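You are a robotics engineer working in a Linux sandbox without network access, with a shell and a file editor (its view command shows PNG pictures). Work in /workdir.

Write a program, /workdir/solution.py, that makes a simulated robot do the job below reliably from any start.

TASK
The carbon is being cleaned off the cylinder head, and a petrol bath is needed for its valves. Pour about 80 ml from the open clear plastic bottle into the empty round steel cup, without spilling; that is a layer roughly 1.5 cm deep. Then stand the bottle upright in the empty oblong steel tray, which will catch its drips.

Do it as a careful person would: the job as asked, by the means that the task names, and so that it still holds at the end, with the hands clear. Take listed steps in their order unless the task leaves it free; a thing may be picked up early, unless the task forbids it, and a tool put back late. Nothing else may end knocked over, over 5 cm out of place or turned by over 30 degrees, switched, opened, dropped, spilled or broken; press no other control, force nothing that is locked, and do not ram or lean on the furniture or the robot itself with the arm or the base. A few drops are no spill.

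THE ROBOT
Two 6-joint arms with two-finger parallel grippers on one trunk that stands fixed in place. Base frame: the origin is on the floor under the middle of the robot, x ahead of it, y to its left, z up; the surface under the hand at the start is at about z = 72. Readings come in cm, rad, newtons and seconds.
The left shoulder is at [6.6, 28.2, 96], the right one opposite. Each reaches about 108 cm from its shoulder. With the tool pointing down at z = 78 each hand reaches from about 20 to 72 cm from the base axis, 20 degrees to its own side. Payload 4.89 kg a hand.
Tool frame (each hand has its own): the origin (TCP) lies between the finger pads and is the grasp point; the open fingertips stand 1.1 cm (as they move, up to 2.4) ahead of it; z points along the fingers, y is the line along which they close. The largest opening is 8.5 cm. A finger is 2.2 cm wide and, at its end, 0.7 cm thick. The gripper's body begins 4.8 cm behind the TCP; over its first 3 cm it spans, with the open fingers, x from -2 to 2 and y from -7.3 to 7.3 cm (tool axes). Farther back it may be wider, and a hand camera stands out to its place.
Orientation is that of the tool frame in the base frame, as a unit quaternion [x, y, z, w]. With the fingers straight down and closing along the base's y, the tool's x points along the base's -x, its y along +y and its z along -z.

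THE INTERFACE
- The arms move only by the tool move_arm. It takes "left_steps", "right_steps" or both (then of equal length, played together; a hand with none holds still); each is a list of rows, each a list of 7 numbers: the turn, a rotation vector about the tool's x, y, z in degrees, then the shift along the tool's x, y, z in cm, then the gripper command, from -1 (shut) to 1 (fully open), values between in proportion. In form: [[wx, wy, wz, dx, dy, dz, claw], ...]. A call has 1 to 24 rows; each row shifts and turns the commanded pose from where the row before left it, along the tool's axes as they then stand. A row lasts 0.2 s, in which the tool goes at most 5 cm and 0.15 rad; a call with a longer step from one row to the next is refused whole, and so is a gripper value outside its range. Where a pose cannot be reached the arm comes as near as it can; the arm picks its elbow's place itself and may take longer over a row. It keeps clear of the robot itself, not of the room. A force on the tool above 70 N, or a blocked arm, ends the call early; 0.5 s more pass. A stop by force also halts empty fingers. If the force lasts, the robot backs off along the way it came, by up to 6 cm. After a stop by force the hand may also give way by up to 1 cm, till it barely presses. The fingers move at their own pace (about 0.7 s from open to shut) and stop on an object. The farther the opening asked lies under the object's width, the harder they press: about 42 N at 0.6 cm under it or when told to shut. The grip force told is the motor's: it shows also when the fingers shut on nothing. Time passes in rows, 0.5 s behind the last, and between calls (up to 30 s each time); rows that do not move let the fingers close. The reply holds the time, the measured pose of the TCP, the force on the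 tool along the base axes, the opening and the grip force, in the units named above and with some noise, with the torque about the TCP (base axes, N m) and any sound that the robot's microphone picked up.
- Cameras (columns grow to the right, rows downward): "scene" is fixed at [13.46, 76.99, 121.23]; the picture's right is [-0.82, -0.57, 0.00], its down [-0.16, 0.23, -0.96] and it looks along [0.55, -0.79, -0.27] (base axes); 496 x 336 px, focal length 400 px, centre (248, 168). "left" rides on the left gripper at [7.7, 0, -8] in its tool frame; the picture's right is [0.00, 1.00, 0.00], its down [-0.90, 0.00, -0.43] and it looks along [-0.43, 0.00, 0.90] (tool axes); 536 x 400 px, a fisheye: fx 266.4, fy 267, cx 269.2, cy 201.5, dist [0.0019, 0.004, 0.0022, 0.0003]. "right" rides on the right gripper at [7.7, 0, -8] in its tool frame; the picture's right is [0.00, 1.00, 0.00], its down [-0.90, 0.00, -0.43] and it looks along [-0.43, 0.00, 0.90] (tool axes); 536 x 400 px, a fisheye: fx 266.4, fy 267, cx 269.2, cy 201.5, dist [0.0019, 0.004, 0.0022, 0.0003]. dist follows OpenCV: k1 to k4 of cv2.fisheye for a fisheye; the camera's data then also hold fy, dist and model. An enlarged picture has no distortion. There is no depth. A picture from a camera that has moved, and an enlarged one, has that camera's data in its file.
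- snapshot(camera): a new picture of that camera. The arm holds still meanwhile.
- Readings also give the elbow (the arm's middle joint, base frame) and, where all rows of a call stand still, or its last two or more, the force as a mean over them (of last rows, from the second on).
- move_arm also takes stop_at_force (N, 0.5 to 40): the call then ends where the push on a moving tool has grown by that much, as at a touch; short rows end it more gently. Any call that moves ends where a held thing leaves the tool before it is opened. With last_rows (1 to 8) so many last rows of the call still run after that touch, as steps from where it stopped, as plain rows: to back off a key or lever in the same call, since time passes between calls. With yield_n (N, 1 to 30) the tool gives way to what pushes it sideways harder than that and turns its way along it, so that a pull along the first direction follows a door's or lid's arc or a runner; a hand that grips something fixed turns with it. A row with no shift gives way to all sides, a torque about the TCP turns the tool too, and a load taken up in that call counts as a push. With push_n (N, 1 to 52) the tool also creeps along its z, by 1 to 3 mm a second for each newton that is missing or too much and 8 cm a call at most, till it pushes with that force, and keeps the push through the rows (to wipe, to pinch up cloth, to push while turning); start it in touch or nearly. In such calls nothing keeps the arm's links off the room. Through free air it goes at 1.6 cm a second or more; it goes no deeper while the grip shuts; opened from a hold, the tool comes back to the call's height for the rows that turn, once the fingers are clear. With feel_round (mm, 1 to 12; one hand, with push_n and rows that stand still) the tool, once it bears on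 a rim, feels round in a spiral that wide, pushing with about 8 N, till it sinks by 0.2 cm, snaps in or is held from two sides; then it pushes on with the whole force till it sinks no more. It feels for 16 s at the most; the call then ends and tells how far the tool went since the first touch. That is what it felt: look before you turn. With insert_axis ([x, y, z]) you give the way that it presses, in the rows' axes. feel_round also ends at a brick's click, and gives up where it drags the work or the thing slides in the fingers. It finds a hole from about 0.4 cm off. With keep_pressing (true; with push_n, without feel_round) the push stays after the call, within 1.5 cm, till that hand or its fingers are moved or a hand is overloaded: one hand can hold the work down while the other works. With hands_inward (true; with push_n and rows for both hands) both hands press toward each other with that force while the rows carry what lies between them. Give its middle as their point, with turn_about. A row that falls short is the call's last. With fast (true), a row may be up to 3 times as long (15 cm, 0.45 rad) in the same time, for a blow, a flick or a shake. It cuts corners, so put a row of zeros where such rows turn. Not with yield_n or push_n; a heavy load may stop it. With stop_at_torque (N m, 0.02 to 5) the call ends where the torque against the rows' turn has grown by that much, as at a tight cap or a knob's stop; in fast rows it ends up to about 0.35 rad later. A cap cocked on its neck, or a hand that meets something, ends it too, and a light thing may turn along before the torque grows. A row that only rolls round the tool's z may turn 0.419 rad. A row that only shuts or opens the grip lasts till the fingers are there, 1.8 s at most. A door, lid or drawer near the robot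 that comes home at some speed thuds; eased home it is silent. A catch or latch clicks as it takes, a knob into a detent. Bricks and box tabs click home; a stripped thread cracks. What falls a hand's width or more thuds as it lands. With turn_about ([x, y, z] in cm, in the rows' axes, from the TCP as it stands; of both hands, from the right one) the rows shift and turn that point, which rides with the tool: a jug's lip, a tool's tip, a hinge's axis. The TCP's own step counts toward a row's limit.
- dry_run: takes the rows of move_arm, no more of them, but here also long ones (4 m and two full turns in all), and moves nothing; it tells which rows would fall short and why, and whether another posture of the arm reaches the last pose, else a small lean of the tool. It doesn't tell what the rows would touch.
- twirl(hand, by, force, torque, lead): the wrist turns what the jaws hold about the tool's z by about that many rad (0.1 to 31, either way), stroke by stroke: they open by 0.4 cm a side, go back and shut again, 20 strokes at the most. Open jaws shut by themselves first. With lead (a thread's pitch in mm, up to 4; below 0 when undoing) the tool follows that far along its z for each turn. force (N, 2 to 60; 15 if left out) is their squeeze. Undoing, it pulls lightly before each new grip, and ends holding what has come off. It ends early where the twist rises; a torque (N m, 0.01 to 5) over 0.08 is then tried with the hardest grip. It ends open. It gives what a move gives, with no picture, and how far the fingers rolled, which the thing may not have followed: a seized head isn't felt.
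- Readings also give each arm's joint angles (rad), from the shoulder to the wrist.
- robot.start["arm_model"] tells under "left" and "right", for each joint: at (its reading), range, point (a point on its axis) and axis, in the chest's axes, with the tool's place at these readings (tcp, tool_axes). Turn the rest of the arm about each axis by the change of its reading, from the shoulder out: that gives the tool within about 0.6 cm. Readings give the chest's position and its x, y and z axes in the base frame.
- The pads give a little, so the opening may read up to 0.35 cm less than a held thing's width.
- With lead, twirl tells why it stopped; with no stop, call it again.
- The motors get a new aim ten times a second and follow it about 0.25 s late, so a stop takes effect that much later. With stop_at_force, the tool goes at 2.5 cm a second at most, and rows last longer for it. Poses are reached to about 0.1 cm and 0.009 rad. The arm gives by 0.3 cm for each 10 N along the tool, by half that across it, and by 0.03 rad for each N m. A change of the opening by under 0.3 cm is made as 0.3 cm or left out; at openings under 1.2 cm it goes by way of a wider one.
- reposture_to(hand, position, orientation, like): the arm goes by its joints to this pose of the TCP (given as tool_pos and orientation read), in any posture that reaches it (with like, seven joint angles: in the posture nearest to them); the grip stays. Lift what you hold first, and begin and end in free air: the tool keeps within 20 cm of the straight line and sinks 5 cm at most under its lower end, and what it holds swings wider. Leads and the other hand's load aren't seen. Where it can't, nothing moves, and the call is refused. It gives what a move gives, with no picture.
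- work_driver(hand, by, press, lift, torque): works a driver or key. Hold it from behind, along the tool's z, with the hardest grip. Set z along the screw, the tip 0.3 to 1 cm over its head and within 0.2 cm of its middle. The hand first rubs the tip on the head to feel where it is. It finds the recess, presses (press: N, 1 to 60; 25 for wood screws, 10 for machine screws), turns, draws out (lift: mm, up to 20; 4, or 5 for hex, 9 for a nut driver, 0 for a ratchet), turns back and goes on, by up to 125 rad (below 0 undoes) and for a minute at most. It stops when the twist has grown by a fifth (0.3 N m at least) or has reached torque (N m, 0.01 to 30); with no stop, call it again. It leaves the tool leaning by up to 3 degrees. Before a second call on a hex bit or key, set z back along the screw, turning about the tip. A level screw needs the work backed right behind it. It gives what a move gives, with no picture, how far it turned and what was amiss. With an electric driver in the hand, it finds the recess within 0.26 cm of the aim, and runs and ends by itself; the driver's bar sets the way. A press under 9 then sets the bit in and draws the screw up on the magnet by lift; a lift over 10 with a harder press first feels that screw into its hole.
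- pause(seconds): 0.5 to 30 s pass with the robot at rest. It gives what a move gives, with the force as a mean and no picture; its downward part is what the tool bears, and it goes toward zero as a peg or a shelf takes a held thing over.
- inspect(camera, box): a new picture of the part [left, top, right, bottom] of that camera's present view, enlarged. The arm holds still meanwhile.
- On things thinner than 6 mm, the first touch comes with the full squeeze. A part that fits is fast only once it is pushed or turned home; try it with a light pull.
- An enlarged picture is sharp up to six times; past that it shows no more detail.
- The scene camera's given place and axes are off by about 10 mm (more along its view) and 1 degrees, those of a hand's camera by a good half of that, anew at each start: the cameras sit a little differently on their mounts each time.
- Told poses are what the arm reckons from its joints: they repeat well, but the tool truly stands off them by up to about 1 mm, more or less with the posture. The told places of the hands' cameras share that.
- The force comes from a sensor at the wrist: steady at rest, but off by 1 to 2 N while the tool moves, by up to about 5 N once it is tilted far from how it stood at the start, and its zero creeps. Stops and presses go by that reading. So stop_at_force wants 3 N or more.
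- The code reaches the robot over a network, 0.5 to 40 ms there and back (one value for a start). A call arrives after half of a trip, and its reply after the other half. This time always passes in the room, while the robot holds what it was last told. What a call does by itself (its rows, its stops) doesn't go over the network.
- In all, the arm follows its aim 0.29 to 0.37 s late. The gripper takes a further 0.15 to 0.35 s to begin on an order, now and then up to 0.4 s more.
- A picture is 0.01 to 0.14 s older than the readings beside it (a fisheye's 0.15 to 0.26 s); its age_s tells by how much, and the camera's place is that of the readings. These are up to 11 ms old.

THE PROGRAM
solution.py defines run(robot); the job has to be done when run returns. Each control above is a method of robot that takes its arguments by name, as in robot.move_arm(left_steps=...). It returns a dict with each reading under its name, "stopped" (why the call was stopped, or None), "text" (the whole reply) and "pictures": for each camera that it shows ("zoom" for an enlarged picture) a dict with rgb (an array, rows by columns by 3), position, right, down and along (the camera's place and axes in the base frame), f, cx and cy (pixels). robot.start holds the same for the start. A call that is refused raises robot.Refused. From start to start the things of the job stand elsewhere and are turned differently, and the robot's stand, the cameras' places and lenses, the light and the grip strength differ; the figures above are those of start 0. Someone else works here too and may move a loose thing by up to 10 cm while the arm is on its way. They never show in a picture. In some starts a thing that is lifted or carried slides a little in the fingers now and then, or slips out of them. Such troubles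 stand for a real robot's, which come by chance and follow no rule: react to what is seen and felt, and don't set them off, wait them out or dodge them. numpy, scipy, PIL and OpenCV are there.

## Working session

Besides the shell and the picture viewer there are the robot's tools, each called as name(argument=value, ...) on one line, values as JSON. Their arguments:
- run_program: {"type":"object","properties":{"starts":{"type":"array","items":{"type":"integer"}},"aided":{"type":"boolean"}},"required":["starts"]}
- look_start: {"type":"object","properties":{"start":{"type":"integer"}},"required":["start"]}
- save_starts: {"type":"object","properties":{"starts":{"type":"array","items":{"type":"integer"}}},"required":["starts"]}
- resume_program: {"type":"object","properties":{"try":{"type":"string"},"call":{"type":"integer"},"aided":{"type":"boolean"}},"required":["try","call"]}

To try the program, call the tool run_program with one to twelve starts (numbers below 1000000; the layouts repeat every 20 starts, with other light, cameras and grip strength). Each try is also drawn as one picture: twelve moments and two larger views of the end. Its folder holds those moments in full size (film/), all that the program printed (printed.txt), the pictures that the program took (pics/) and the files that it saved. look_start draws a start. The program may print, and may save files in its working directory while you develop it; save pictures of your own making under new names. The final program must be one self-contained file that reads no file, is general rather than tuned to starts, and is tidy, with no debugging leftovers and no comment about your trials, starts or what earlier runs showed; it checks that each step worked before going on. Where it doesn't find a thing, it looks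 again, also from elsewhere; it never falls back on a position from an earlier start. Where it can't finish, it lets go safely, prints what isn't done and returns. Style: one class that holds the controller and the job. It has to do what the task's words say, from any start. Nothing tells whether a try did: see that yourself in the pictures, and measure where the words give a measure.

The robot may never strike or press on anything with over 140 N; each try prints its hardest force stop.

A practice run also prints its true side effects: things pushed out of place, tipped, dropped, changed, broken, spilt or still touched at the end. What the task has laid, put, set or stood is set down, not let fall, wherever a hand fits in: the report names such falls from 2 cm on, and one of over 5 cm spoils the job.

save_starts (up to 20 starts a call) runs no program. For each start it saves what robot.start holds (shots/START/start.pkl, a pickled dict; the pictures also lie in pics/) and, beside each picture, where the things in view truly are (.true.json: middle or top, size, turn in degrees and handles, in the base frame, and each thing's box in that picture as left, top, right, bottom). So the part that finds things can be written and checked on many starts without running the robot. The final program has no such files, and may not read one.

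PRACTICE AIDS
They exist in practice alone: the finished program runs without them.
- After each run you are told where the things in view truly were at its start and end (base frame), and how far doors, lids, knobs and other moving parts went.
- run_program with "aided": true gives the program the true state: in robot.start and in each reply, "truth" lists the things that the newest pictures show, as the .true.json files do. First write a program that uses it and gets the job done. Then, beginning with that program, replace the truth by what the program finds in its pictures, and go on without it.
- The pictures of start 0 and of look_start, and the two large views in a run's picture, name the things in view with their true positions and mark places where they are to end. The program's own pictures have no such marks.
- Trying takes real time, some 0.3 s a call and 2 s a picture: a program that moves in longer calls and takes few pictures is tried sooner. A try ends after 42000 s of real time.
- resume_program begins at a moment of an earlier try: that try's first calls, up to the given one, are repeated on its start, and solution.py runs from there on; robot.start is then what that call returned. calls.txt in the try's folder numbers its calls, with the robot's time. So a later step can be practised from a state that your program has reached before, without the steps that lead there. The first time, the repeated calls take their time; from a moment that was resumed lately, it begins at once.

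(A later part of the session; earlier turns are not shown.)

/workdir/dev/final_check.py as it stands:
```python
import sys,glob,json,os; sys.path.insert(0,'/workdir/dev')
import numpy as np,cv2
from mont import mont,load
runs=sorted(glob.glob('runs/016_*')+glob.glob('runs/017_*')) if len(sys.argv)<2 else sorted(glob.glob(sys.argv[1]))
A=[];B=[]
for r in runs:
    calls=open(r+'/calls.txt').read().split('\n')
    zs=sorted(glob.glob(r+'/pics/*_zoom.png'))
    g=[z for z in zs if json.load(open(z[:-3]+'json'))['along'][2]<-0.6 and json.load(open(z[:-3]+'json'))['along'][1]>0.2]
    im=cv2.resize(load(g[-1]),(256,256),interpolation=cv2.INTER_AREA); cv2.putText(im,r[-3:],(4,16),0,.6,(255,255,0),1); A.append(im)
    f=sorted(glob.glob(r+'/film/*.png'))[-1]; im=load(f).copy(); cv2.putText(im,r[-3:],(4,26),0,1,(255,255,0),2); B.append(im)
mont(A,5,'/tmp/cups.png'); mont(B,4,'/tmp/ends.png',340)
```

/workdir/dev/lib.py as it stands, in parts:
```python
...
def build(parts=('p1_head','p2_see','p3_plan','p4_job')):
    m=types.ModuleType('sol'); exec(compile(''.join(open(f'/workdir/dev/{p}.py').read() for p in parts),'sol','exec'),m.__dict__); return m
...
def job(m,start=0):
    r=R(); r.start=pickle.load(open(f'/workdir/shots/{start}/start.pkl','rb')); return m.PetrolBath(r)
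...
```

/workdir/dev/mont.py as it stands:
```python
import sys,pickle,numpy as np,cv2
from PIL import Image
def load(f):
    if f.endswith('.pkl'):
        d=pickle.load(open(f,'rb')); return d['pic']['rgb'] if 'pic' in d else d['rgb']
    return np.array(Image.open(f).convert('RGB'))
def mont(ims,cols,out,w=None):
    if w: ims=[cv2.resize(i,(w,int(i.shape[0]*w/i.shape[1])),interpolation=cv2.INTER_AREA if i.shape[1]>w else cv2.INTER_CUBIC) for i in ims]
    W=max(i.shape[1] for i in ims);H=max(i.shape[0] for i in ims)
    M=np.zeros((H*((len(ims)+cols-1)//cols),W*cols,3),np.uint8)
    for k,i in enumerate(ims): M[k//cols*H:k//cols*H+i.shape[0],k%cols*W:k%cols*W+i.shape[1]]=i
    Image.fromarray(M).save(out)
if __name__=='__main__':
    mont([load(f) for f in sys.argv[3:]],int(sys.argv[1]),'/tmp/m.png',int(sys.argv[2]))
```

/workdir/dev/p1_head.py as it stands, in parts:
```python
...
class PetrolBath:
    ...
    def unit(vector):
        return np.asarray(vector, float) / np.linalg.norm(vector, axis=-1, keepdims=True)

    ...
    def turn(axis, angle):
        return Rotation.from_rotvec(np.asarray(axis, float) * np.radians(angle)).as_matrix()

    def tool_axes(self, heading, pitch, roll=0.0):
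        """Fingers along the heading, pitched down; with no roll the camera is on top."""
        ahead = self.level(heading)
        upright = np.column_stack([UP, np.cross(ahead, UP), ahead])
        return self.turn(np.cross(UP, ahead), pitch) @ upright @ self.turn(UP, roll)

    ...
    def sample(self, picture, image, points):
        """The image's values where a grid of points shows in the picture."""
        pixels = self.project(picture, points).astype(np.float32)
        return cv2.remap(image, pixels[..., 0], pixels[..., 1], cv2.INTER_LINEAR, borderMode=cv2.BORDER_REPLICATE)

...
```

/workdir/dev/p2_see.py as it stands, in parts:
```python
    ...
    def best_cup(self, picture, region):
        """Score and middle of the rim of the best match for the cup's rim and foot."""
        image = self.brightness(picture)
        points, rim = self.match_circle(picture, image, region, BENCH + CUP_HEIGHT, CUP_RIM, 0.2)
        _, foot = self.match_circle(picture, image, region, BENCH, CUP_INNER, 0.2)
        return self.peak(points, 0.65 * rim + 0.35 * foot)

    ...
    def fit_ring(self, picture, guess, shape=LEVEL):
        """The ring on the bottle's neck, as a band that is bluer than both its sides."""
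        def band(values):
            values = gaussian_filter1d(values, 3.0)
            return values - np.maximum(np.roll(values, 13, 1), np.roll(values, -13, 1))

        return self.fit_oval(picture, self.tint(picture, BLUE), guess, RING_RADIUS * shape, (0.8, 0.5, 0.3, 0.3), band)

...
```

View /tmp/cups.png

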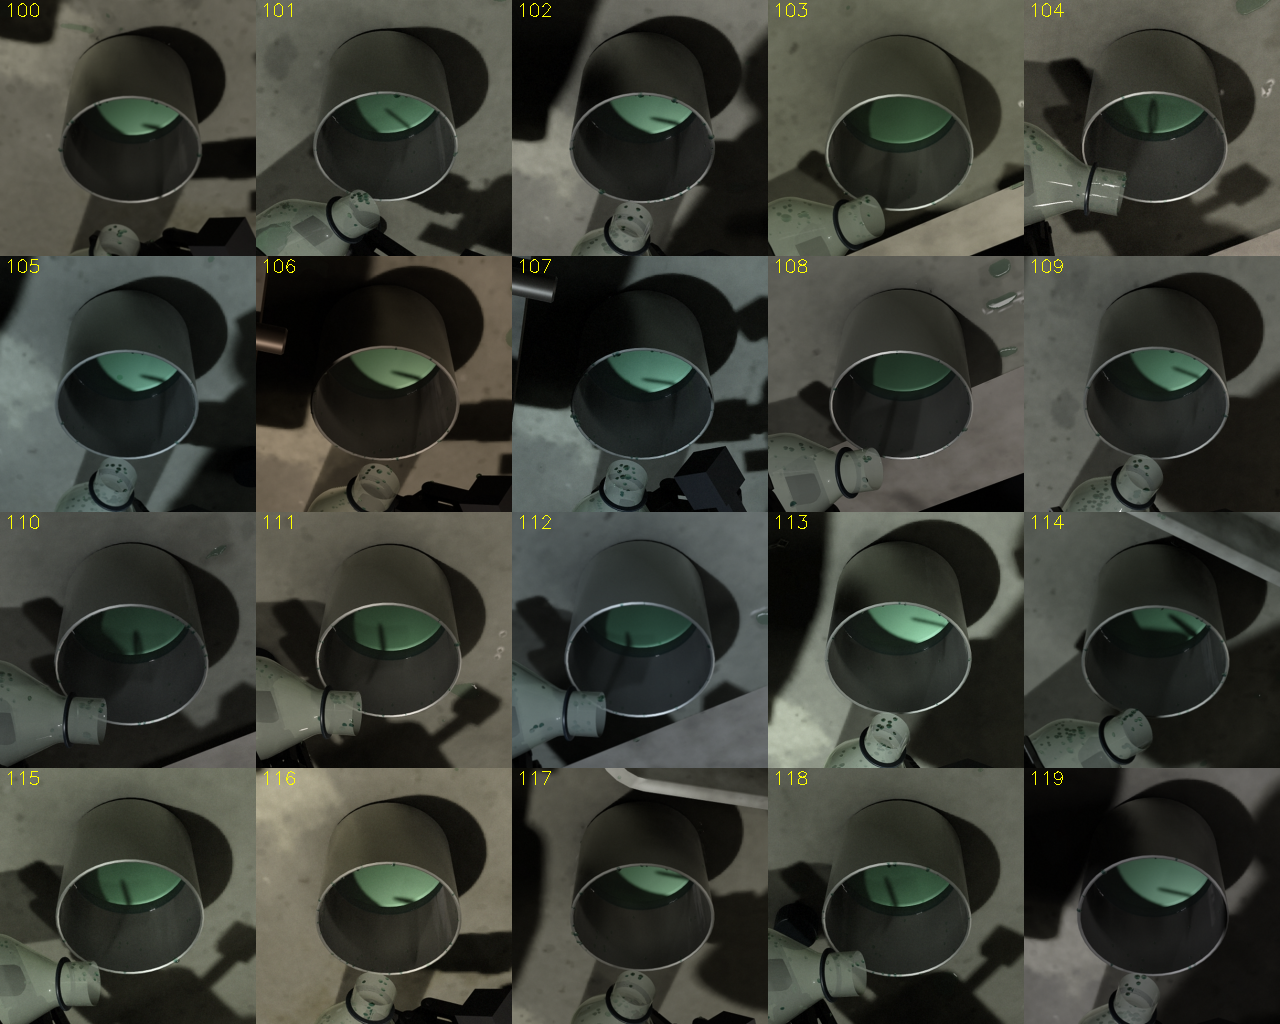

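View /tmp/ends.png

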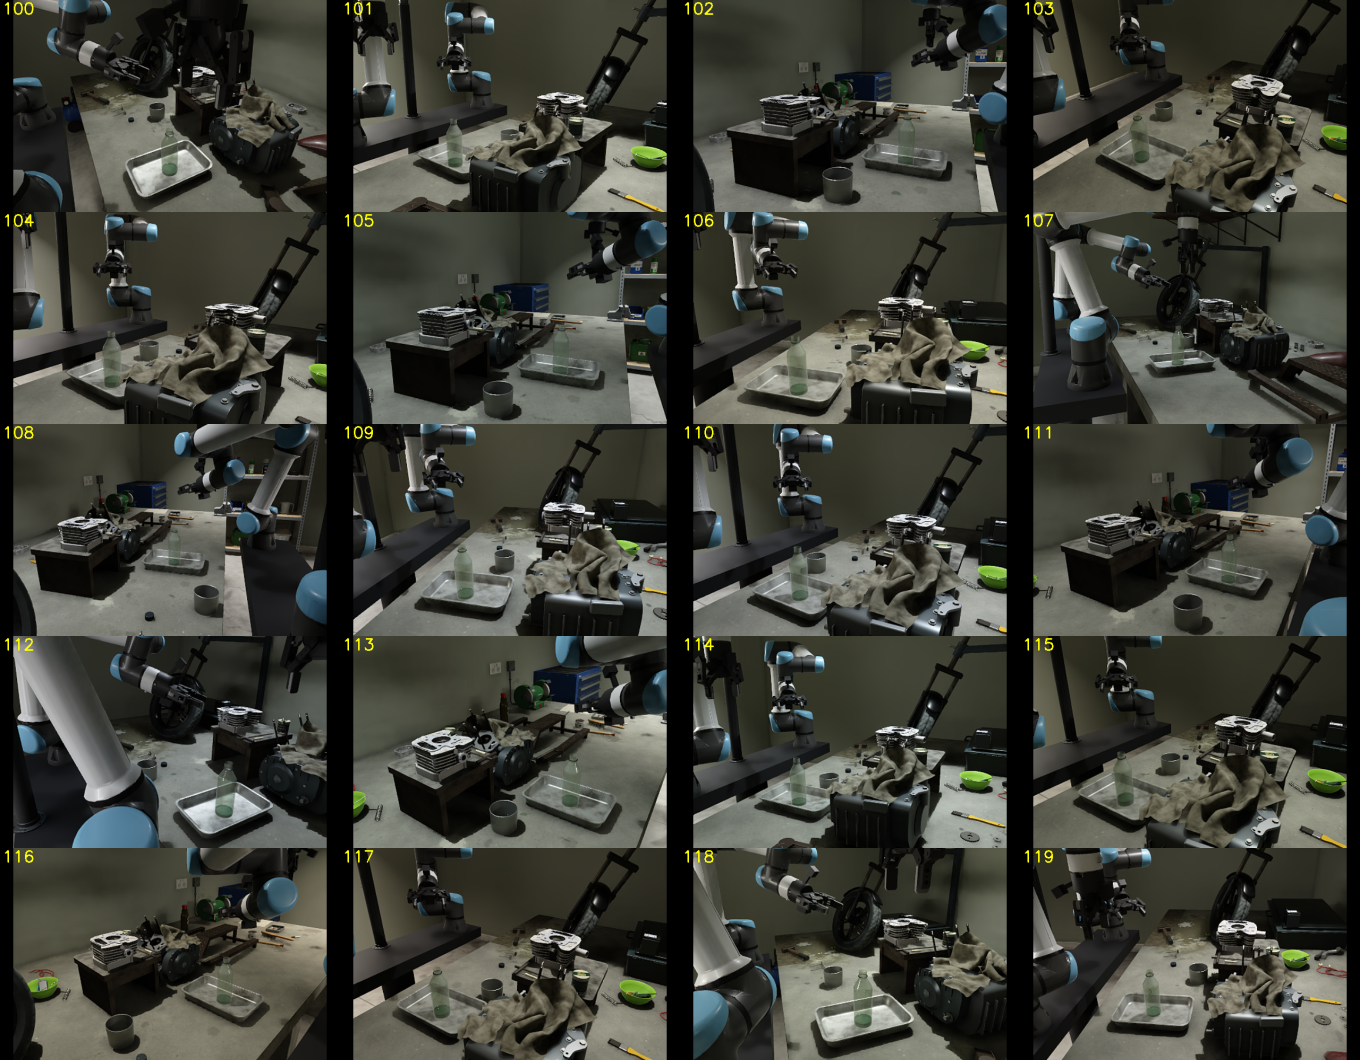

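```bash
cd /workdir; cat runs/016_start108/pics/134_right.json 2>/dev/null | head -c 700; echo; ls runs/016_start108/pics | head -60 | tr '\n' ' '; echo; sed -n 1,50p runs/016_start108/calls.txt | tr '\n' ';'; cat dev/lib.py
```

```text
000_left.json 000_left.png 000_right.json 000_right.png 000_scene.json 000_scene.png 001_right.json 001_right.png 002_right.json 002_right.png 006_left.json 006_left.png 007_zoom.json 007_zoom.png 009_zoom.json 009_zoom.png 011_zoom.json 011_zoom.png 014_zoom.json 014_zoom.png 016_zoom.json 016_zoom.png 019_zoom.json 019_zoom.png 021_left.json 021_left.png 024_left.json 024_left.png 040_left.json 040_left.png 043_left.json 043_left.png 045_left.json 045_left.png 046_right.json 046_right.png 050_left.json 050_left.png 051_left.json 051_left.png 052_zoom.json 052_zoom.png 055_left.json 055_left.png 057_zoom.json 057_zoom.png 058_left.json 058_left.png 060_zoom.json 060_zoom.png 061_left.json 061_left.png 063_zoom.json 063_zoom.png 064_left.json 064_left.png 066_zoom.json 066_zoom.png 067_left.json 067_left.png 
1 0.0 s snapshot;2 0.2 s snapshot;3 3.3 s move_arm;4 7.4 s reposture_to;5 7.4 s snapshot;6 7.6 s inspect;7 8.6 s move_arm;8 8.7 s inspect;9 11.5 s move_arm;10 11.5 s inspect;11 14.5 s move_arm;12 14.5 s inspect;13 18.4 s move_arm;14 18.4 s inspect;15 20.8 s move_arm;16 20.8 s inspect;17 22.3 s move_arm;18 22.3 s snapshot;19 27.2 s move_arm;20 27.2 s snapshot;21 28.6 s move_arm;22 30.1 s move_arm;23 31.1 s pause;24 32.9 s move_arm;25 33.9 s pause;26 35.5 s move_arm;27 36.5 s pause;28 37.9 s move_arm;29 38.9 s pause;30 39.7 s move_arm;31 40.7 s pause;32 41.5 s move_arm;33 42.5 s pause;34 42.6 s snapshot;35 45.4 s move_arm;36 45.4 s snapshot;37 49.8 s move_arm;38 49.9 s snapshot;39 49.9 s snapshot;40 55.6 s move_arm;41 59.6 s move_arm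;42 59.6 s snapshot;43 59.6 s snapshot;44 59.7 s inspect;45 63.3 s move_arm;46 63.3 s snapshot;47 65.3 s move_arm;48 65.3 s inspect;49 65.4 s snapshot;50 66.2 s move_arm;import sys,pickle,glob,numpy as np,cv2,importlib,types
sys.path.insert(0,'/workdir'); sys.path.insert(0,'/workdir/dev')
from mont import mont
from scipy.spatial.transform import Rotation
np.set_printoptions(precision=2,suppress=True,linewidth=160)
def pk(f):
    d=pickle.load(open(f,'rb')); d['pic']['rgb']=cv2.imdecode(d['pic']['rgb'],1); return d
def build(parts=('p1_head','p2_see','p3_plan','p4_job')):
    m=types.ModuleType('sol'); exec(compile(''.join(open(f'/workdir/dev/{p}.py').read() for p in parts),'sol','exec'),m.__dict__); return m
class R: pass
def job(m,start=0):
    r=R(); r.start=pickle.load(open(f'/workdir/shots/{start}/start.pkl','rb')); return m.PetrolBath(r)
def draw(j,pic,im,pts,col=(255,0,0),s=1):
    for u,v in j.project(pic,np.asarray(pts).reshape(-1,3)): 
        if abs(u)<1e4 and abs(v)<1e4: cv2.circle(im,(int(round((u+.5)*s-.5)),int(round((v+.5)*s-.5))),1,col,-1)
def runs(pat='runs/00[678]_*'): return sorted(glob.glob(pat))
def tagged(r,tag): return [pk(f) for f in sorted(glob.glob(f'{r}/*_{tag}.pk'))]
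def shot_truth(s):
    import json; T={}
    for f in glob.glob(f'/workdir/shots/{s}/**/*.true.json',recursive=True):
        d=json.load(open(f))
        for t in (d if isinstance(d,list) else d.get('things',d)): T[t['name']]=t
    return T
def cup_of(T): return np.array([*T['steel rinsing cup']['centre'][:2],79.5])
def ring_of(T): return np.array(T['petrol bottle']['centre'])+[0,0,8.3]
def tray_of(T): return np.array([*T['wash tray']['top'][:2],76.2])
def true_shift(j,r):
    es=[];prev=np.zeros(3)
    for d in tagged(r,'roll'):
        c=ring_of(d['truth']); P,R=d['pose']['left']; q,_=j.fit_ring(d['pic'],c+R@prev); q,_=j.fit_ring(d['pic'],q); prev=R.T@(q-c); es.append(prev)
    return -np.mean(es,0)
def corrected(d,sh,hand='left'):
    p=dict(d['pic']); p['position']=p['position']+d['pose'][hand][1]@sh; return p
```

```bash
cd /workdir; cat runs/016_start108/pics/040_left.json; echo; cat > dev/final_slide.py <<'E'
import sys,glob,json; sys.path.insert(0,'/workdir/dev')
import numpy as np,cv2
from mont import mont,load
runs=sorted(glob.glob(sys.argv[1])) if len(sys.argv)>1 else sorted(glob.glob('runs/016_*')+glob.glob('runs/017_*'))
A=[]
for r in runs:
    L=sorted(glob.glob(r+'/pics/*_left.png'))
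    # start, search, pre-grasp, between fingers, gripped ... last held, search
    pair=[load(f)[60:330,190:350] for f in (L[4],L[-2])]
    im=np.hstack(pair).copy(); im=np.clip((im/255.)**0.6*255,0,255).astype(np.uint8); cv2.putText(im,r[-3:],(4,16),0,.6,(255,255,0),1); A.append(im)
mont(A,4,'/tmp/m.png')
E
python dev/final_slide.py
```

```text
{"position": [92.11, 12.67, 113.96], "right": [-0.3252, -0.9457, -0.0052], "down": [-0.6687, 0.2337, -0.7059], "along": [0.6687, -0.226, -0.7083], "f": 266.4, "cx": 269.2, "cy": 201.5, "fy": 267.0, "dist": [0.0019, 0.004, 0.0022, 0.0003], "model": "fisheye", "age_s": 0.217}
```

View /tmp/m.png

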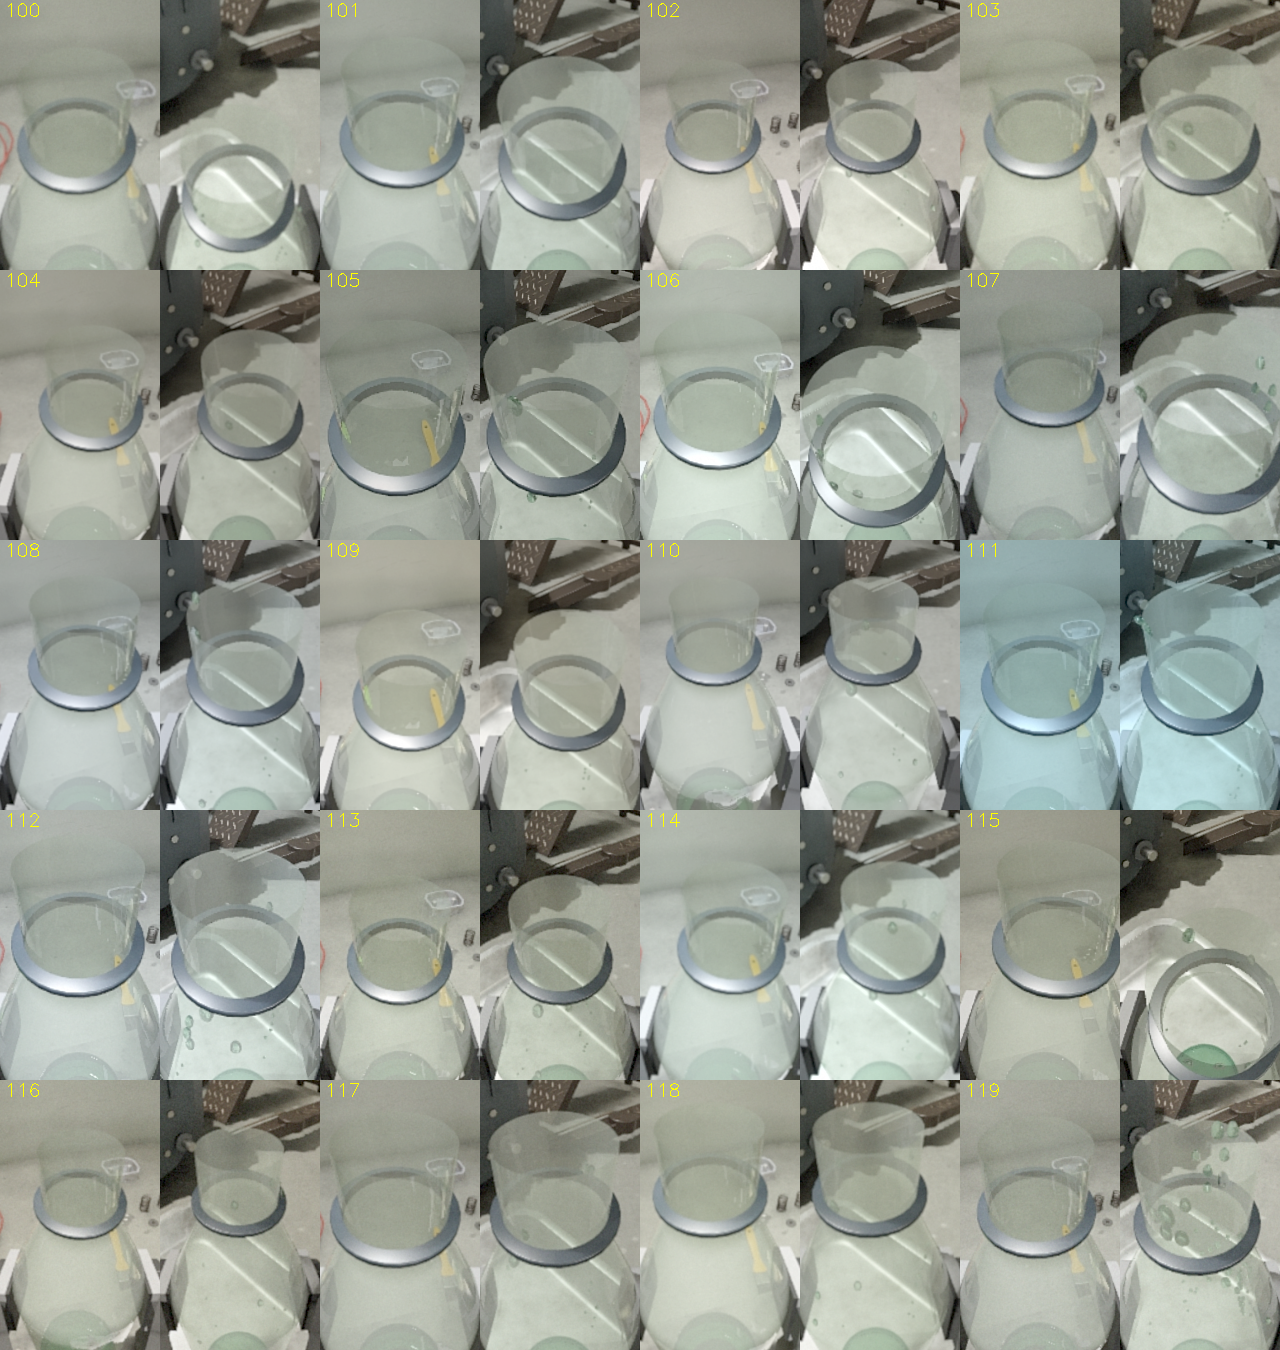

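```bash
cd /workdir; cat > dev/final_slide2.py <<'E'
import sys,glob,json; sys.path.insert(0,'/workdir/dev')
from lib import *
from mont import load
from itertools import product
m=build(); j=job(m)
runs=sorted(glob.glob(sys.argv[1])) if len(sys.argv)>1 else sorted(glob.glob('runs/016_*')+glob.glob('runs/017_*'))
def pic(f):
    d=json.load(open(f[:-3]+'json')); d={k:(np.array(v) if isinstance(v,list) else v) for k,v in d.items()}; d['rgb']=load(f); return d
def tool(p):
    p=dict(p); p['position']=np.array([7.7,0,-8.]); p['right']=np.array([0,1.,0]); p['down']=j.unit([-.9,0,-.43]); p['along']=j.unit([-.43,0,.9]); return p
ax0=j.tool_axes(0,20).T@m.UP
def ring(p):
    best=(0,None)
    for sl,sw in product((0,1,-1,2,3),(0,5,-5,10,15)):
        t=j.turn([0,1,0],sw); g=-6*ax0+t@((11.3-sl)*ax0); sh=np.array([np.cross([0,1,0],t@ax0),[0,.9,0]])
        s,q=j.fit_ring(p,g,sh)
        if q>best[0]: best=(q,s)
    return best
ims=[]
for r in runs:
    L=sorted(glob.glob(r+'/pics/*_left.png'))
    a,b=ring(tool(pic(L[4]))),ring(tool(pic(L[-2])))
    print(r[-3:],round(a[0],2),round(b[0],2),b[1]-a[1],round(float(np.linalg.norm((b[1]-a[1])[::2])),1))
    zs=sorted(glob.glob(r+'/pics/*_right.png')); p=pic(zs[-1]); sc,cup=j.best_cup(p,m.WORK_AREA)
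    if sc<.5: sc,cup=j.best_cup(pic(zs[1]),m.WORK_AREA)
    x,y=np.meshgrid(np.arange(-16,16,.125),np.arange(-16,16,.125)); pts=np.stack([cup[0]-y,cup[1]-x,np.full_like(x,72)],-1)
    im=j.sample(p,p['rgb'],pts); im=np.clip((im/255.)**.7*255,0,255).astype(np.uint8); cv2.putText(im,r[-3:],(4,16),0,.6,(255,255,0),1); ims.append(im)
mont(ims,5,'/tmp/m.png')
E
python dev/final_slide2.py
```

```text
100 0.94 0.96 [-1.26  0.02 -0.42] 1.3
101 0.92 0.99 [-0.39 -0.   -0.44] 0.6
102 0.96 0.97 [ 0.11  0.   -0.2 ] 0.2
103 0.97 0.97 [-0.1  -0.01 -0.41] 0.4
104 0.93 0.99 [-0.12 -0.03 -0.16] 0.2
105 0.97 0.96 [ 0.07 -0.01 -0.07] 0.1
106 0.97 0.9 [-0.56 -0.03 -0.84] 1.0
107 0.92 0.96 [-0.2  -0.01 -2.26] 2.3
108 0.94 0.96 [-0.11 -0.01 -0.31] 0.3
109 0.97 0.96 [ 0.23 -0.01 -0.26] 0.3
110 0.94 0.89 [ 0.08 -0.03 -0.26] 0.3
111 0.89 0.97 [ 0.19 -0.   -0.24] 0.3
112 0.89 0.96 [-0.18  0.   -0.27] 0.3
113 0.97 0.97 [ 0.09  0.01 -0.13] 0.2
114 0.92 0.99 [-0.04 -0.01  0.07] 0.1
115 0.9 0.9 [-1.31 -0.04 -1.02] 1.7
116 0.96 0.85 [ 0.09 -0.05 -0.2 ] 0.2
117 0.93 0.89 [ 0.11 -0.01 -0.16] 0.2
118 0.93 0.78 [ 0.03 -0.01 -0.14] 0.1
119 0.94 0.99 [ 0.03  0.01 -0.63] 0.6
```

View /tmp/m.png

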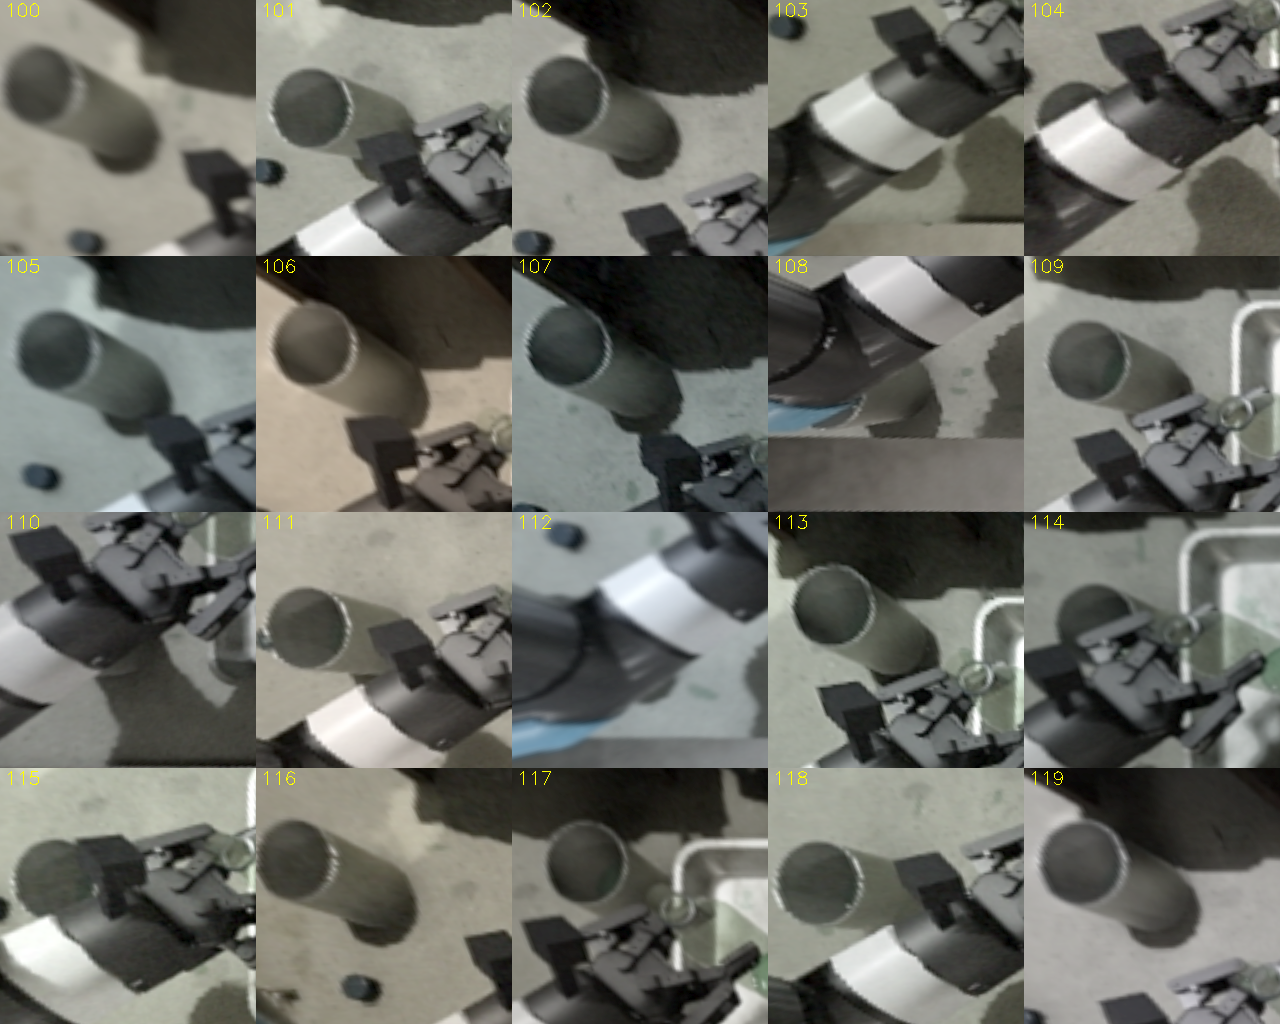

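run_program(starts=[7341,18262,90417,123408,250013,333330,471926,524287,618039,777775,854144,999996])

```text
start 7341: the program ran to its end; ended at 123 s after 152 calls; force stops 0; side effects: none; picture: runs/018_start7341/film.png
truly, at the start (base frame, cm): petrol bottle middle [91.6, 16.1, 101.0], turned -90.0 degrees; steel rinsing cup middle [50.6, 14.3, 75.8], turned -109.0 degrees; wash tray top [46.0, -16.0, 72.3], turned -89.0 degrees; small rag middle [74.8, -30.4, 89.8], its own corners [[68.7, -27.3, 89.1], [70.9, -34.7, 87.7], [80.9, -33.4, 90.9], [79.0, -25.5, 90.1]], 79% lying open; narrow oily rag middle [76.7, -20.4, 90.1], its own corners [[69.1, -21.5, 88.7], [76.2, -28.1, 89.6], [83.7, -19.7, 92.1], [76.3, -13.1, 91.6]], 76% lying open; cylinder head middle [80.0, 13.3, 96.0], turned -90.0 degrees; T-handle scraper middle [78.2, -0.1, 91.4], turned 177.0 degrees; cream-handled pick middle [78.5, -2.7, 91.3], turned -6.0 degrees; large oily rag middle [88.0, -23.9, 93.0], its own corners [[80.7, -33.1, 89.7], [91.8, -34.9, 89.6], [100.3, -13.8, 92.7], [78.6, -18.8, 90.6]], 29% lying open
truly, at the end (base frame, cm): petrol bottle middle [45.8, -17.4, 82.4], turned -121.0 degrees; steel rinsing cup middle [50.6, 14.3, 75.8], turned -109.0 degrees; wash tray top [46.0, -16.0, 72.3], turned -89.0 degrees; steel wash tray middle [46.0, -16.0, 74.1], turned -90.0 degrees; T-handle scraper middle [78.2, -0.1, 91.4], turned 177.0 degrees; cream-handled pick middle [78.5, -2.7, 91.3], turned -6.0 degrees
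The cup holds about 78 ml, 1.41 cm deep.
The bottle stands in the tray.

start 18262: the program ran to its end; ended at 126 s after 168 calls; force stops 0; side effects: none; picture: runs/018_start18262/film.png
truly, at the start (base frame, cm): petrol bottle middle [91.6, 11.1, 101.0], turned -90.0 degrees; steel rinsing cup middle [59.8, 10.8, 75.8], turned -51.0 degrees; wash tray top [46.0, -21.0, 72.3], turned -89.0 degrees; cylinder head middle [80.0, 8.3, 96.0], turned -90.0 degrees; T-handle scraper middle [78.2, -5.1, 91.4], turned 177.0 degrees; narrow oily rag middle [76.7, -25.4, 90.1], its own corners [[69.1, -26.5, 88.7], [76.2, -33.1, 89.6], [83.7, -24.7, 92.1], [76.3, -18.1, 91.6]], 76% lying open; cream-handled pick middle [78.5, -7.7, 91.3], turned -6.0 degrees; small rag middle [74.8, -35.4, 89.8], its own corners [[68.7, -32.3, 89.1], [70.9, -39.7, 87.7], [80.9, -38.4, 90.9], [79.0, -30.5, 90.1]], 79% lying open; scooter wheel middle [73.5, 61.2, 92.7], turned to 0.0 degrees (shut 0.0, open 360.0)
truly, at the end (base frame, cm): petrol bottle middle [45.4, -21.2, 82.4], turned -119.0 degrees; steel rinsing cup middle [59.8, 10.8, 75.8], turned -51.0 degrees; wash tray top [46.0, -21.0, 72.3], turned -89.0 degrees; T-handle scraper middle [78.2, -5.1, 91.4], turned 177.0 degrees; steel wash tray middle [46.0, -21.0, 74.1], turned -90.0 degrees; cream-handled pick middle [78.5, -7.7, 91.3], turned -6.0 degrees
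truly, parts that move: scooter wheel turns from 0 (shut) to 360 (open) degrees: 0 at the start, 0 to 0 on the way, 0 at the end
The cup holds about 84 ml, 1.52 cm deep.
The bottle stands in the tray.

start 90417: the program ran to its end; ended at 121 s after 141 calls; force stops 0; side effects: none; picture: runs/018_start90417/film.png
truly, at the start (base frame, cm): petrol bottle middle [96.6, 16.1, 101.0], turned -90.0 degrees; steel rinsing cup middle [62.0, 1.4, 75.8], turned -124.0 degrees; wash tray top [51.0, -16.0, 72.3], turned -89.0 degrees; small rag middle [79.8, -30.4, 89.8], its own corners [[73.7, -27.3, 89.1], [75.9, -34.7, 87.7], [85.9, -33.4, 90.9], [84.0, -25.5, 90.1]], 79% lying open; narrow oily rag middle [81.7, -20.4, 90.1], its own corners [[74.1, -21.5, 88.7], [81.2, -28.1, 89.6], [88.7, -19.7, 92.1], [81.3, -13.1, 91.6]], 76% lying open
truly, at the end (base frame, cm): petrol bottle middle [50.6, -16.5, 82.4], turned -117.0 degrees; steel rinsing cup middle [62.0, 1.4, 75.8], turned -124.0 degrees; wash tray top [51.0, -16.0, 72.3], turned -89.0 degrees; steel wash tray middle [51.0, -16.0, 74.1], turned -90.0 degrees; T-handle scraper middle [83.2, -0.1, 91.4], turned 177.0 degrees; cream-handled pick middle [83.5, -2.7, 91.3], turned -6.0 degrees
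The cup holds about 82 ml, 1.48 cm deep.
The bottle stands in the tray.

start 123408: the program ran to its end; ended at 129 s after 146 calls; force stops 0; side effects: none; picture: runs/018_start123408/film.png
truly, at the start (base frame, cm): petrol bottle middle [96.6, 11.1, 101.0], turned -90.0 degrees; steel rinsing cup middle [31.6, 12.7, 75.8], turned -135.0 degrees; wash tray top [51.0, -21.0, 72.3], turned -89.0 degrees; cylinder head middle [85.0, 8.3, 96.0], turned -90.0 degrees; narrow oily rag middle [81.7, -25.4, 90.1], its own corners [[74.1, -26.5, 88.7], [81.2, -33.1, 89.6], [88.7, -24.7, 92.1], [81.3, -18.1, 91.6]], 76% lying open; small rag middle [79.8, -35.4, 89.8], its own corners [[73.7, -32.3, 89.1], [75.9, -39.7, 87.7], [85.9, -38.4, 90.9], [84.0, -30.5, 90.1]], 79% lying open; T-handle scraper middle [83.2, -5.1, 91.4], turned 177.0 degrees; cream-handled pick middle [83.5, -7.7, 91.3], turned -6.0 degrees; bottle cap middle [50.0, 23.0, 72.8], turned -90.0 degrees; steel wash tray middle [51.0, -21.0, 74.1], turned -90.0 degrees
truly, at the end (base frame, cm): petrol bottle middle [51.8, -21.9, 82.4], turned -120.0 degrees; steel rinsing cup middle [31.6, 12.7, 75.8], turned -135.0 degrees; wash tray top [51.0, -21.0, 72.3], turned -89.0 degrees; T-handle scraper middle [83.2, -5.1, 91.4], turned 177.0 degrees; steel wash tray middle [51.0, -21.0, 74.1], turned -90.0 degrees; cream-handled pick middle [83.5, -7.7, 91.3], turned -6.0 degrees; narrow oily rag middle [81.7, -25.4, 90.1], its own corners [[74.1, -26.5, 88.7], [81.2, -33.1, 89.6], [88.7, -24.7, 92.1], [81.3, -18.1, 91.6]], 76% lying open
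truly, parts that move: scooter wheel turns from 0 (shut) to 360 (open) degrees: 0 at the start, 0 to 0 on the way, 0 at the end
The cup holds about 81 ml, 1.47 cm deep.
The bottle stands in the tray.

start 250013: the program ran to its end; ended at 120 s after 137 calls; force stops 0; side effects: none; picture: runs/018_start250013/film.png
truly, at the start (base frame, cm): petrol bottle middle [96.6, 16.1, 101.0], turned -90.0 degrees; steel rinsing cup middle [63.3, 7.4, 75.8], turned 178.0 degrees; wash tray top [51.0, -16.0, 72.3], turned -89.0 degrees; cylinder head middle [85.0, 13.3, 96.0], turned -90.0 degrees; T-handle scraper middle [83.2, -0.1, 91.4], turned 177.0 degrees; cream-handled pick middle [83.5, -2.7, 91.3], turned -6.0 degrees; small rag middle [79.8, -30.4, 89.8], its own corners [[73.7, -27.3, 89.1], [75.9, -34.7, 87.7], [85.9, -33.4, 90.9], [84.0, -25.5, 90.1]], 79% lying open; narrow oily rag middle [81.7, -20.4, 90.1], its own corners [[74.1, -21.5, 88.7], [81.2, -28.1, 89.6], [88.7, -19.7, 92.1], [81.3, -13.1, 91.6]], 76% lying open; bottle cap middle [50.0, 28.0, 72.8], turned -90.0 degrees
truly, at the end (base frame, cm): petrol bottle middle [51.1, -16.3, 82.4], turned -117.0 degrees; steel rinsing cup middle [63.3, 7.4, 75.8], turned 178.0 degrees; wash tray top [51.0, -16.0, 72.3], turned -89.0 degrees; steel wash tray middle [51.0, -16.0, 74.1], turned -90.0 degrees; T-handle scraper middle [83.2, -0.1, 91.4], turned 177.0 degrees; cream-handled pick middle [83.5, -2.7, 91.3], turned -6.0 degrees
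The cup holds about 80 ml, 1.45 cm deep.
The bottle stands in the tray.

start 333330: the program ran to its end; ended at 136 s after 162 calls; force stops 0; side effects: none; picture: runs/018_start333330/film.png
truly, at the start (base frame, cm): petrol bottle middle [91.6, 16.1, 101.0], turned -90.0 degrees; steel rinsing cup middle [35.8, 7.4, 75.8], turned 129.0 degrees; wash tray top [46.0, -16.0, 72.3], turned -88.0 degrees; cylinder head middle [80.0, 13.3, 96.0], turned -90.0 degrees; scooter wheel middle [73.5, 66.2, 92.7], turned to 0.0 degrees (shut 0.0, open 360.0); T-handle scraper middle [78.2, -0.1, 91.4], turned 177.0 degrees
truly, at the end (base frame, cm): petrol bottle middle [47.3, -15.8, 82.4], turned -120.0 degrees; steel rinsing cup middle [35.8, 7.4, 75.8], turned 129.0 degrees; wash tray top [46.0, -16.0, 72.3], turned -88.0 degrees; T-handle scraper middle [78.2, -0.1, 91.4], turned 177.0 degrees; steel wash tray middle [46.0, -16.0, 74.1], turned -90.0 degrees; cream-handled pick middle [78.5, -2.7, 91.3], turned -6.0 degrees; narrow oily rag middle [76.7, -20.4, 90.1], its own corners [[69.1, -21.5, 88.7], [76.2, -28.1, 89.6], [83.7, -19.7, 92.1], [76.3, -13.1, 91.6]], 76% lying open
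truly, parts that move: scooter wheel turns from 0 (shut) to 360 (open) degrees: 0 at the start, 0 to 0 on the way, 0 at the end
The cup holds about 82 ml, 1.49 cm deep.
The bottle stands in the tray.

start 471926: the program ran to its end; ended at 125 s after 152 calls; force stops 0; side effects: none; picture: runs/018_start471926/film.png
truly, at the start (base frame, cm): petrol bottle middle [96.6, 21.1, 101.0], turned -90.0 degrees; steel rinsing cup middle [66.7, 17.9, 75.8], turned -62.0 degrees; wash tray top [51.0, -11.0, 72.3], turned -88.0 degrees; small rag middle [79.8, -25.3, 89.8], its own corners [[73.7, -22.3, 89.1], [75.9, -29.7, 87.7], [85.9, -28.4, 90.9], [84.0, -20.5, 90.1]], 79% lying open; narrow oily rag middle [81.7, -15.4, 90.1], its own corners [[74.1, -16.5, 88.7], [81.2, -23.1, 89.6], [88.7, -14.7, 92.1], [81.3, -8.1, 91.6]], 76% lying open; T-handle scraper middle [83.2, 4.9, 91.4], turned 177.0 degrees; cream-handled pick middle [83.5, 2.3, 91.3], turned -6.0 degrees
truly, at the end (base frame, cm): petrol bottle middle [51.5, -11.5, 82.4], turned -115.0 degrees; steel rinsing cup middle [66.7, 17.9, 75.8], turned -62.0 degrees; wash tray top [51.0, -11.0, 72.3], turned -88.0 degrees; steel wash tray middle [51.0, -11.0, 74.1], turned -90.0 degrees; T-handle scraper middle [83.2, 4.9, 91.4], turned 177.0 degrees; cream-handled pick middle [83.5, 2.3, 91.3], turned -6.0 degrees
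The cup holds about 82 ml, 1.49 cm deep.
The bottle stands in the tray.

start 524287: the program ran to its end; ended at 124 s after 149 calls; force stops 0; side effects: none; picture: runs/018_start524287/film.png
truly, at the start (base frame, cm): petrol bottle middle [96.6, 16.1, 101.0], turned -90.0 degrees; steel rinsing cup middle [66.9, 15.2, 75.8], turned 91.0 degrees; wash tray top [51.0, -16.0, 72.3], turned -89.0 degrees; cylinder head middle [85.0, 13.3, 96.0], turned -90.0 degrees; T-handle scraper middle [83.2, -0.1, 91.4], turned 177.0 degrees; small rag middle [79.8, -30.4, 89.8], its own corners [[73.7, -27.3, 89.1], [75.9, -34.7, 87.7], [85.9, -33.4, 90.9], [84.0, -25.5, 90.1]], 79% lying open; narrow oily rag middle [81.7, -20.4, 90.1], its own corners [[74.1, -21.5, 88.7], [81.2, -28.1, 89.6], [88.7, -19.7, 92.1], [81.3, -13.1, 91.6]], 76% lying open
truly, at the end (base frame, cm): petrol bottle middle [51.3, -16.4, 82.4], turned -117.0 degrees; steel rinsing cup middle [66.9, 15.2, 75.8], turned 91.0 degrees; wash tray top [51.0, -16.0, 72.3], turned -89.0 degrees; steel wash tray middle [51.0, -16.0, 74.1], turned -90.0 degrees; T-handle scraper middle [83.2, -0.1, 91.4], turned 177.0 degrees; cream-handled pick middle [83.5, -2.7, 91.3], turned -6.0 degrees
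truly, parts that move: scooter wheel turns from 0 (shut) to 360 (open) degrees: 0 at the start, 0 to 0 on the way, 0 at the end
The cup holds about 77 ml, 1.39 cm deep.
The bottle stands in the tray.

start 618039: the program ran to its end; ended at 128 s after 155 calls; force stops 0; side effects: none; picture: runs/018_start618039/film.png
truly, at the start (base frame, cm): petrol bottle middle [91.6, 11.1, 101.0], turned -90.0 degrees; steel rinsing cup middle [60.5, 8.5, 75.8], turned -147.0 degrees; wash tray top [46.0, -21.0, 72.3], turned -89.0 degrees; cylinder head middle [80.0, 8.3, 96.0], turned -90.0 degrees; narrow oily rag middle [76.7, -25.4, 90.1], its own corners [[69.1, -26.5, 88.7], [76.2, -33.1, 89.6], [83.7, -24.7, 92.1], [76.3, -18.1, 91.6]], 76% lying open; small rag middle [74.8, -35.4, 89.8], its own corners [[68.7, -32.3, 89.1], [70.9, -39.7, 87.7], [80.9, -38.4, 90.9], [79.0, -30.5, 90.1]], 79% lying open; T-handle scraper middle [78.2, -5.1, 91.4], turned 177.0 degrees; cream-handled pick middle [78.5, -7.7, 91.3], turned -6.0 degrees
truly, at the end (base frame, cm): petrol bottle middle [46.9, -23.3, 82.4], turned -123.0 degrees; steel rinsing cup middle [60.5, 8.5, 75.8], turned -147.0 degrees; wash tray top [46.0, -21.0, 72.3], turned -89.0 degrees; T-handle scraper middle [78.2, -5.1, 91.4], turned 177.0 degrees; steel wash tray middle [46.0, -21.0, 74.1], turned -90.0 degrees; cream-handled pick middle [78.5, -7.7, 91.3], turned -6.0 degrees; narrow oily rag middle [76.7, -25.4, 90.1], its own corners [[69.1, -26.5, 88.7], [76.2, -33.1, 89.6], [83.7, -24.7, 92.1], [76.3, -18.1, 91.6]], 76% lying open
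truly, parts that move: scooter wheel turns from 0 (shut) to 360 (open) degrees: 0 at the start, 0 to 0 on the way, 0 at the end
The cup holds about 82 ml, 1.48 cm deep.
The bottle stands in the tray.

start 777775: the program ran to its end; ended at 128 s after 156 calls; force stops 0; side effects: none; picture: runs/018_start777775/film.png
truly, at the start (base frame, cm): petrol bottle middle [91.6, 16.1, 101.0], turned -90.0 degrees; steel rinsing cup middle [46.6, 12.3, 75.8], turned 76.0 degrees; wash tray top [46.0, -16.0, 72.3], turned -89.0 degrees; cylinder head middle [80.0, 13.3, 96.0], turned -90.0 degrees; T-handle scraper middle [78.2, -0.1, 91.4], turned 177.0 degrees; cream-handled pick middle [78.5, -2.7, 91.3], turned -6.0 degrees
truly, at the end (base frame, cm): petrol bottle middle [46.8, -15.0, 82.4], turned -120.0 degrees; steel rinsing cup middle [46.6, 12.3, 75.8], turned 76.0 degrees; wash tray top [46.0, -16.0, 72.3], turned -89.0 degrees; T-handle scraper middle [78.2, -0.1, 91.4], turned 177.0 degrees; steel wash tray middle [46.0, -16.0, 74.1], turned -90.0 degrees; cream-handled pick middle [78.5, -2.7, 91.3], turned -6.0 degrees; narrow oily rag middle [76.7, -20.4, 90.1], its own corners [[69.1, -21.5, 88.7], [76.2, -28.1, 89.6], [83.7, -19.7, 92.1], [76.3, -13.1, 91.6]], 76% lying open
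The cup holds about 83 ml, 1.50 cm deep.
The bottle stands in the tray.

start 854144: the program ran to its end; ended at 128 s after 152 calls; force stops 0; side effects: none; picture: runs/018_start854144/film.png
truly, at the start (base frame, cm): petrol bottle middle [91.6, 16.1, 101.0], turned -90.0 degrees; steel rinsing cup middle [38.6, 12.4, 75.8], turned 120.0 degrees; wash tray top [46.0, -16.0, 72.3], turned -88.0 degrees; cylinder head middle [80.0, 13.3, 96.0], turned -90.0 degrees; T-handle scraper middle [78.2, -0.1, 91.4], turned 177.0 degrees; narrow oily rag middle [76.7, -20.4, 90.1], its own corners [[69.1, -21.5, 88.7], [76.2, -28.1, 89.6], [83.7, -19.7, 92.1], [76.3, -13.1, 91.6]], 76% lying open; cream-handled pick middle [78.5, -2.7, 91.3], turned -6.0 degrees
truly, at the end (base frame, cm): petrol bottle middle [46.7, -16.6, 82.4], turned -121.0 degrees; steel rinsing cup middle [38.6, 12.4, 75.8], turned 120.0 degrees; wash tray top [46.0, -16.0, 72.3], turned -88.0 degrees; T-handle scraper middle [78.2, -0.1, 91.4], turned 177.0 degrees; steel wash tray middle [46.0, -16.0, 74.1], turned -90.0 degrees; cream-handled pick middle [78.5, -2.7, 91.3], turned -6.0 degrees
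The cup holds about 79 ml, 1.43 cm deep.
The bottle stands in the tray.

start 999996: the program ran to its end; ended at 127 s after 158 calls; force stops 0; side effects: none; picture: runs/018_start999996/film.png
truly, at the start (base frame, cm): petrol bottle middle [96.6, 16.1, 101.0], turned -90.0 degrees; steel rinsing cup middle [62.2, 27.0, 75.8], turned 169.0 degrees; wash tray top [51.0, -16.0, 72.3], turned -88.0 degrees; cylinder head middle [85.0, 13.3, 96.0], turned -90.0 degrees; T-handle scraper middle [83.2, -0.1, 91.4], turned 177.0 degrees; cream-handled pick middle [83.5, -2.7, 91.3], turned -6.0 degrees; scooter wheel middle [78.5, 66.2, 92.7], turned to 0.0 degrees (shut 0.0, open 360.0); bottle cap middle [50.0, 28.0, 72.8], turned -90.0 degrees; steel wash tray middle [51.0, -16.0, 74.1], turned -90.0 degrees; large intake valve middle [45.9, 38.0, 72.8], turned -90.0 degrees
truly, at the end (base frame, cm): petrol bottle middle [51.1, -15.6, 82.4], turned -116.0 degrees; steel rinsing cup middle [62.2, 27.0, 75.8], turned 169.0 degrees; wash tray top [51.0, -16.0, 72.3], turned -89.0 degrees; steel wash tray middle [51.0, -16.0, 74.1], turned -90.0 degrees; T-handle scraper middle [83.2, -0.1, 91.4], turned 177.0 degrees; cream-handled pick middle [83.5, -2.7, 91.3], turned -6.0 degrees
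truly, parts that move: scooter wheel turns from 0 (shut) to 360 (open) degrees: 0 at the start, 0 to 0 on the way, 0 at the end
The cup holds about 85 ml, 1.54 cm deep.
The bottle stands in the tray.
```

```bash
cd /workdir; cmp solution.py dev/final_v1.py && cmp solution.py runs/018_start999996/solution.py && cmp solution.py runs/016_start100/solution.py && echo same; grep -nE 'open\(|pickle|truth|debug|TODO|start [0-9]' solution.py; grep -h Trouble runs/01[678]_*/printed.txt | wc -l; python dev/final_check.py 'runs/018_*'; python dev/final_slide2.py 'runs/018_*'
```

```text
same
0
408 0.88 0.97 [-0.31 -0.02 -1.14] 1.2
262 0.97 0.99 [ 0.1   0.02 -0.12] 0.2
013 0.94 0.96 [-0.38 -0.05 -1.14] 1.2
330 0.93 0.99 [-0.5  -0.02 -1.25] 1.3
926 0.93 0.94 [-0.11  0.   -0.32] 0.3
287 0.94 0.86 [0.01 0.   0.03] 0.0
039 0.94 1.0 [-0.51 -0.04 -0.93] 1.1
341 0.92 0.99 [-0.17 -0.07 -0.31] 0.4
775 0.97 1.0 [-0.16 -0.04 -0.66] 0.7
144 0.93 0.9 [-1.08 -0.01 -0.88] 1.4
417 0.89 0.93 [0.   0.01 0.05] 0.0
996 0.9 0.86 [0.01 0.   0.03] 0.0
```

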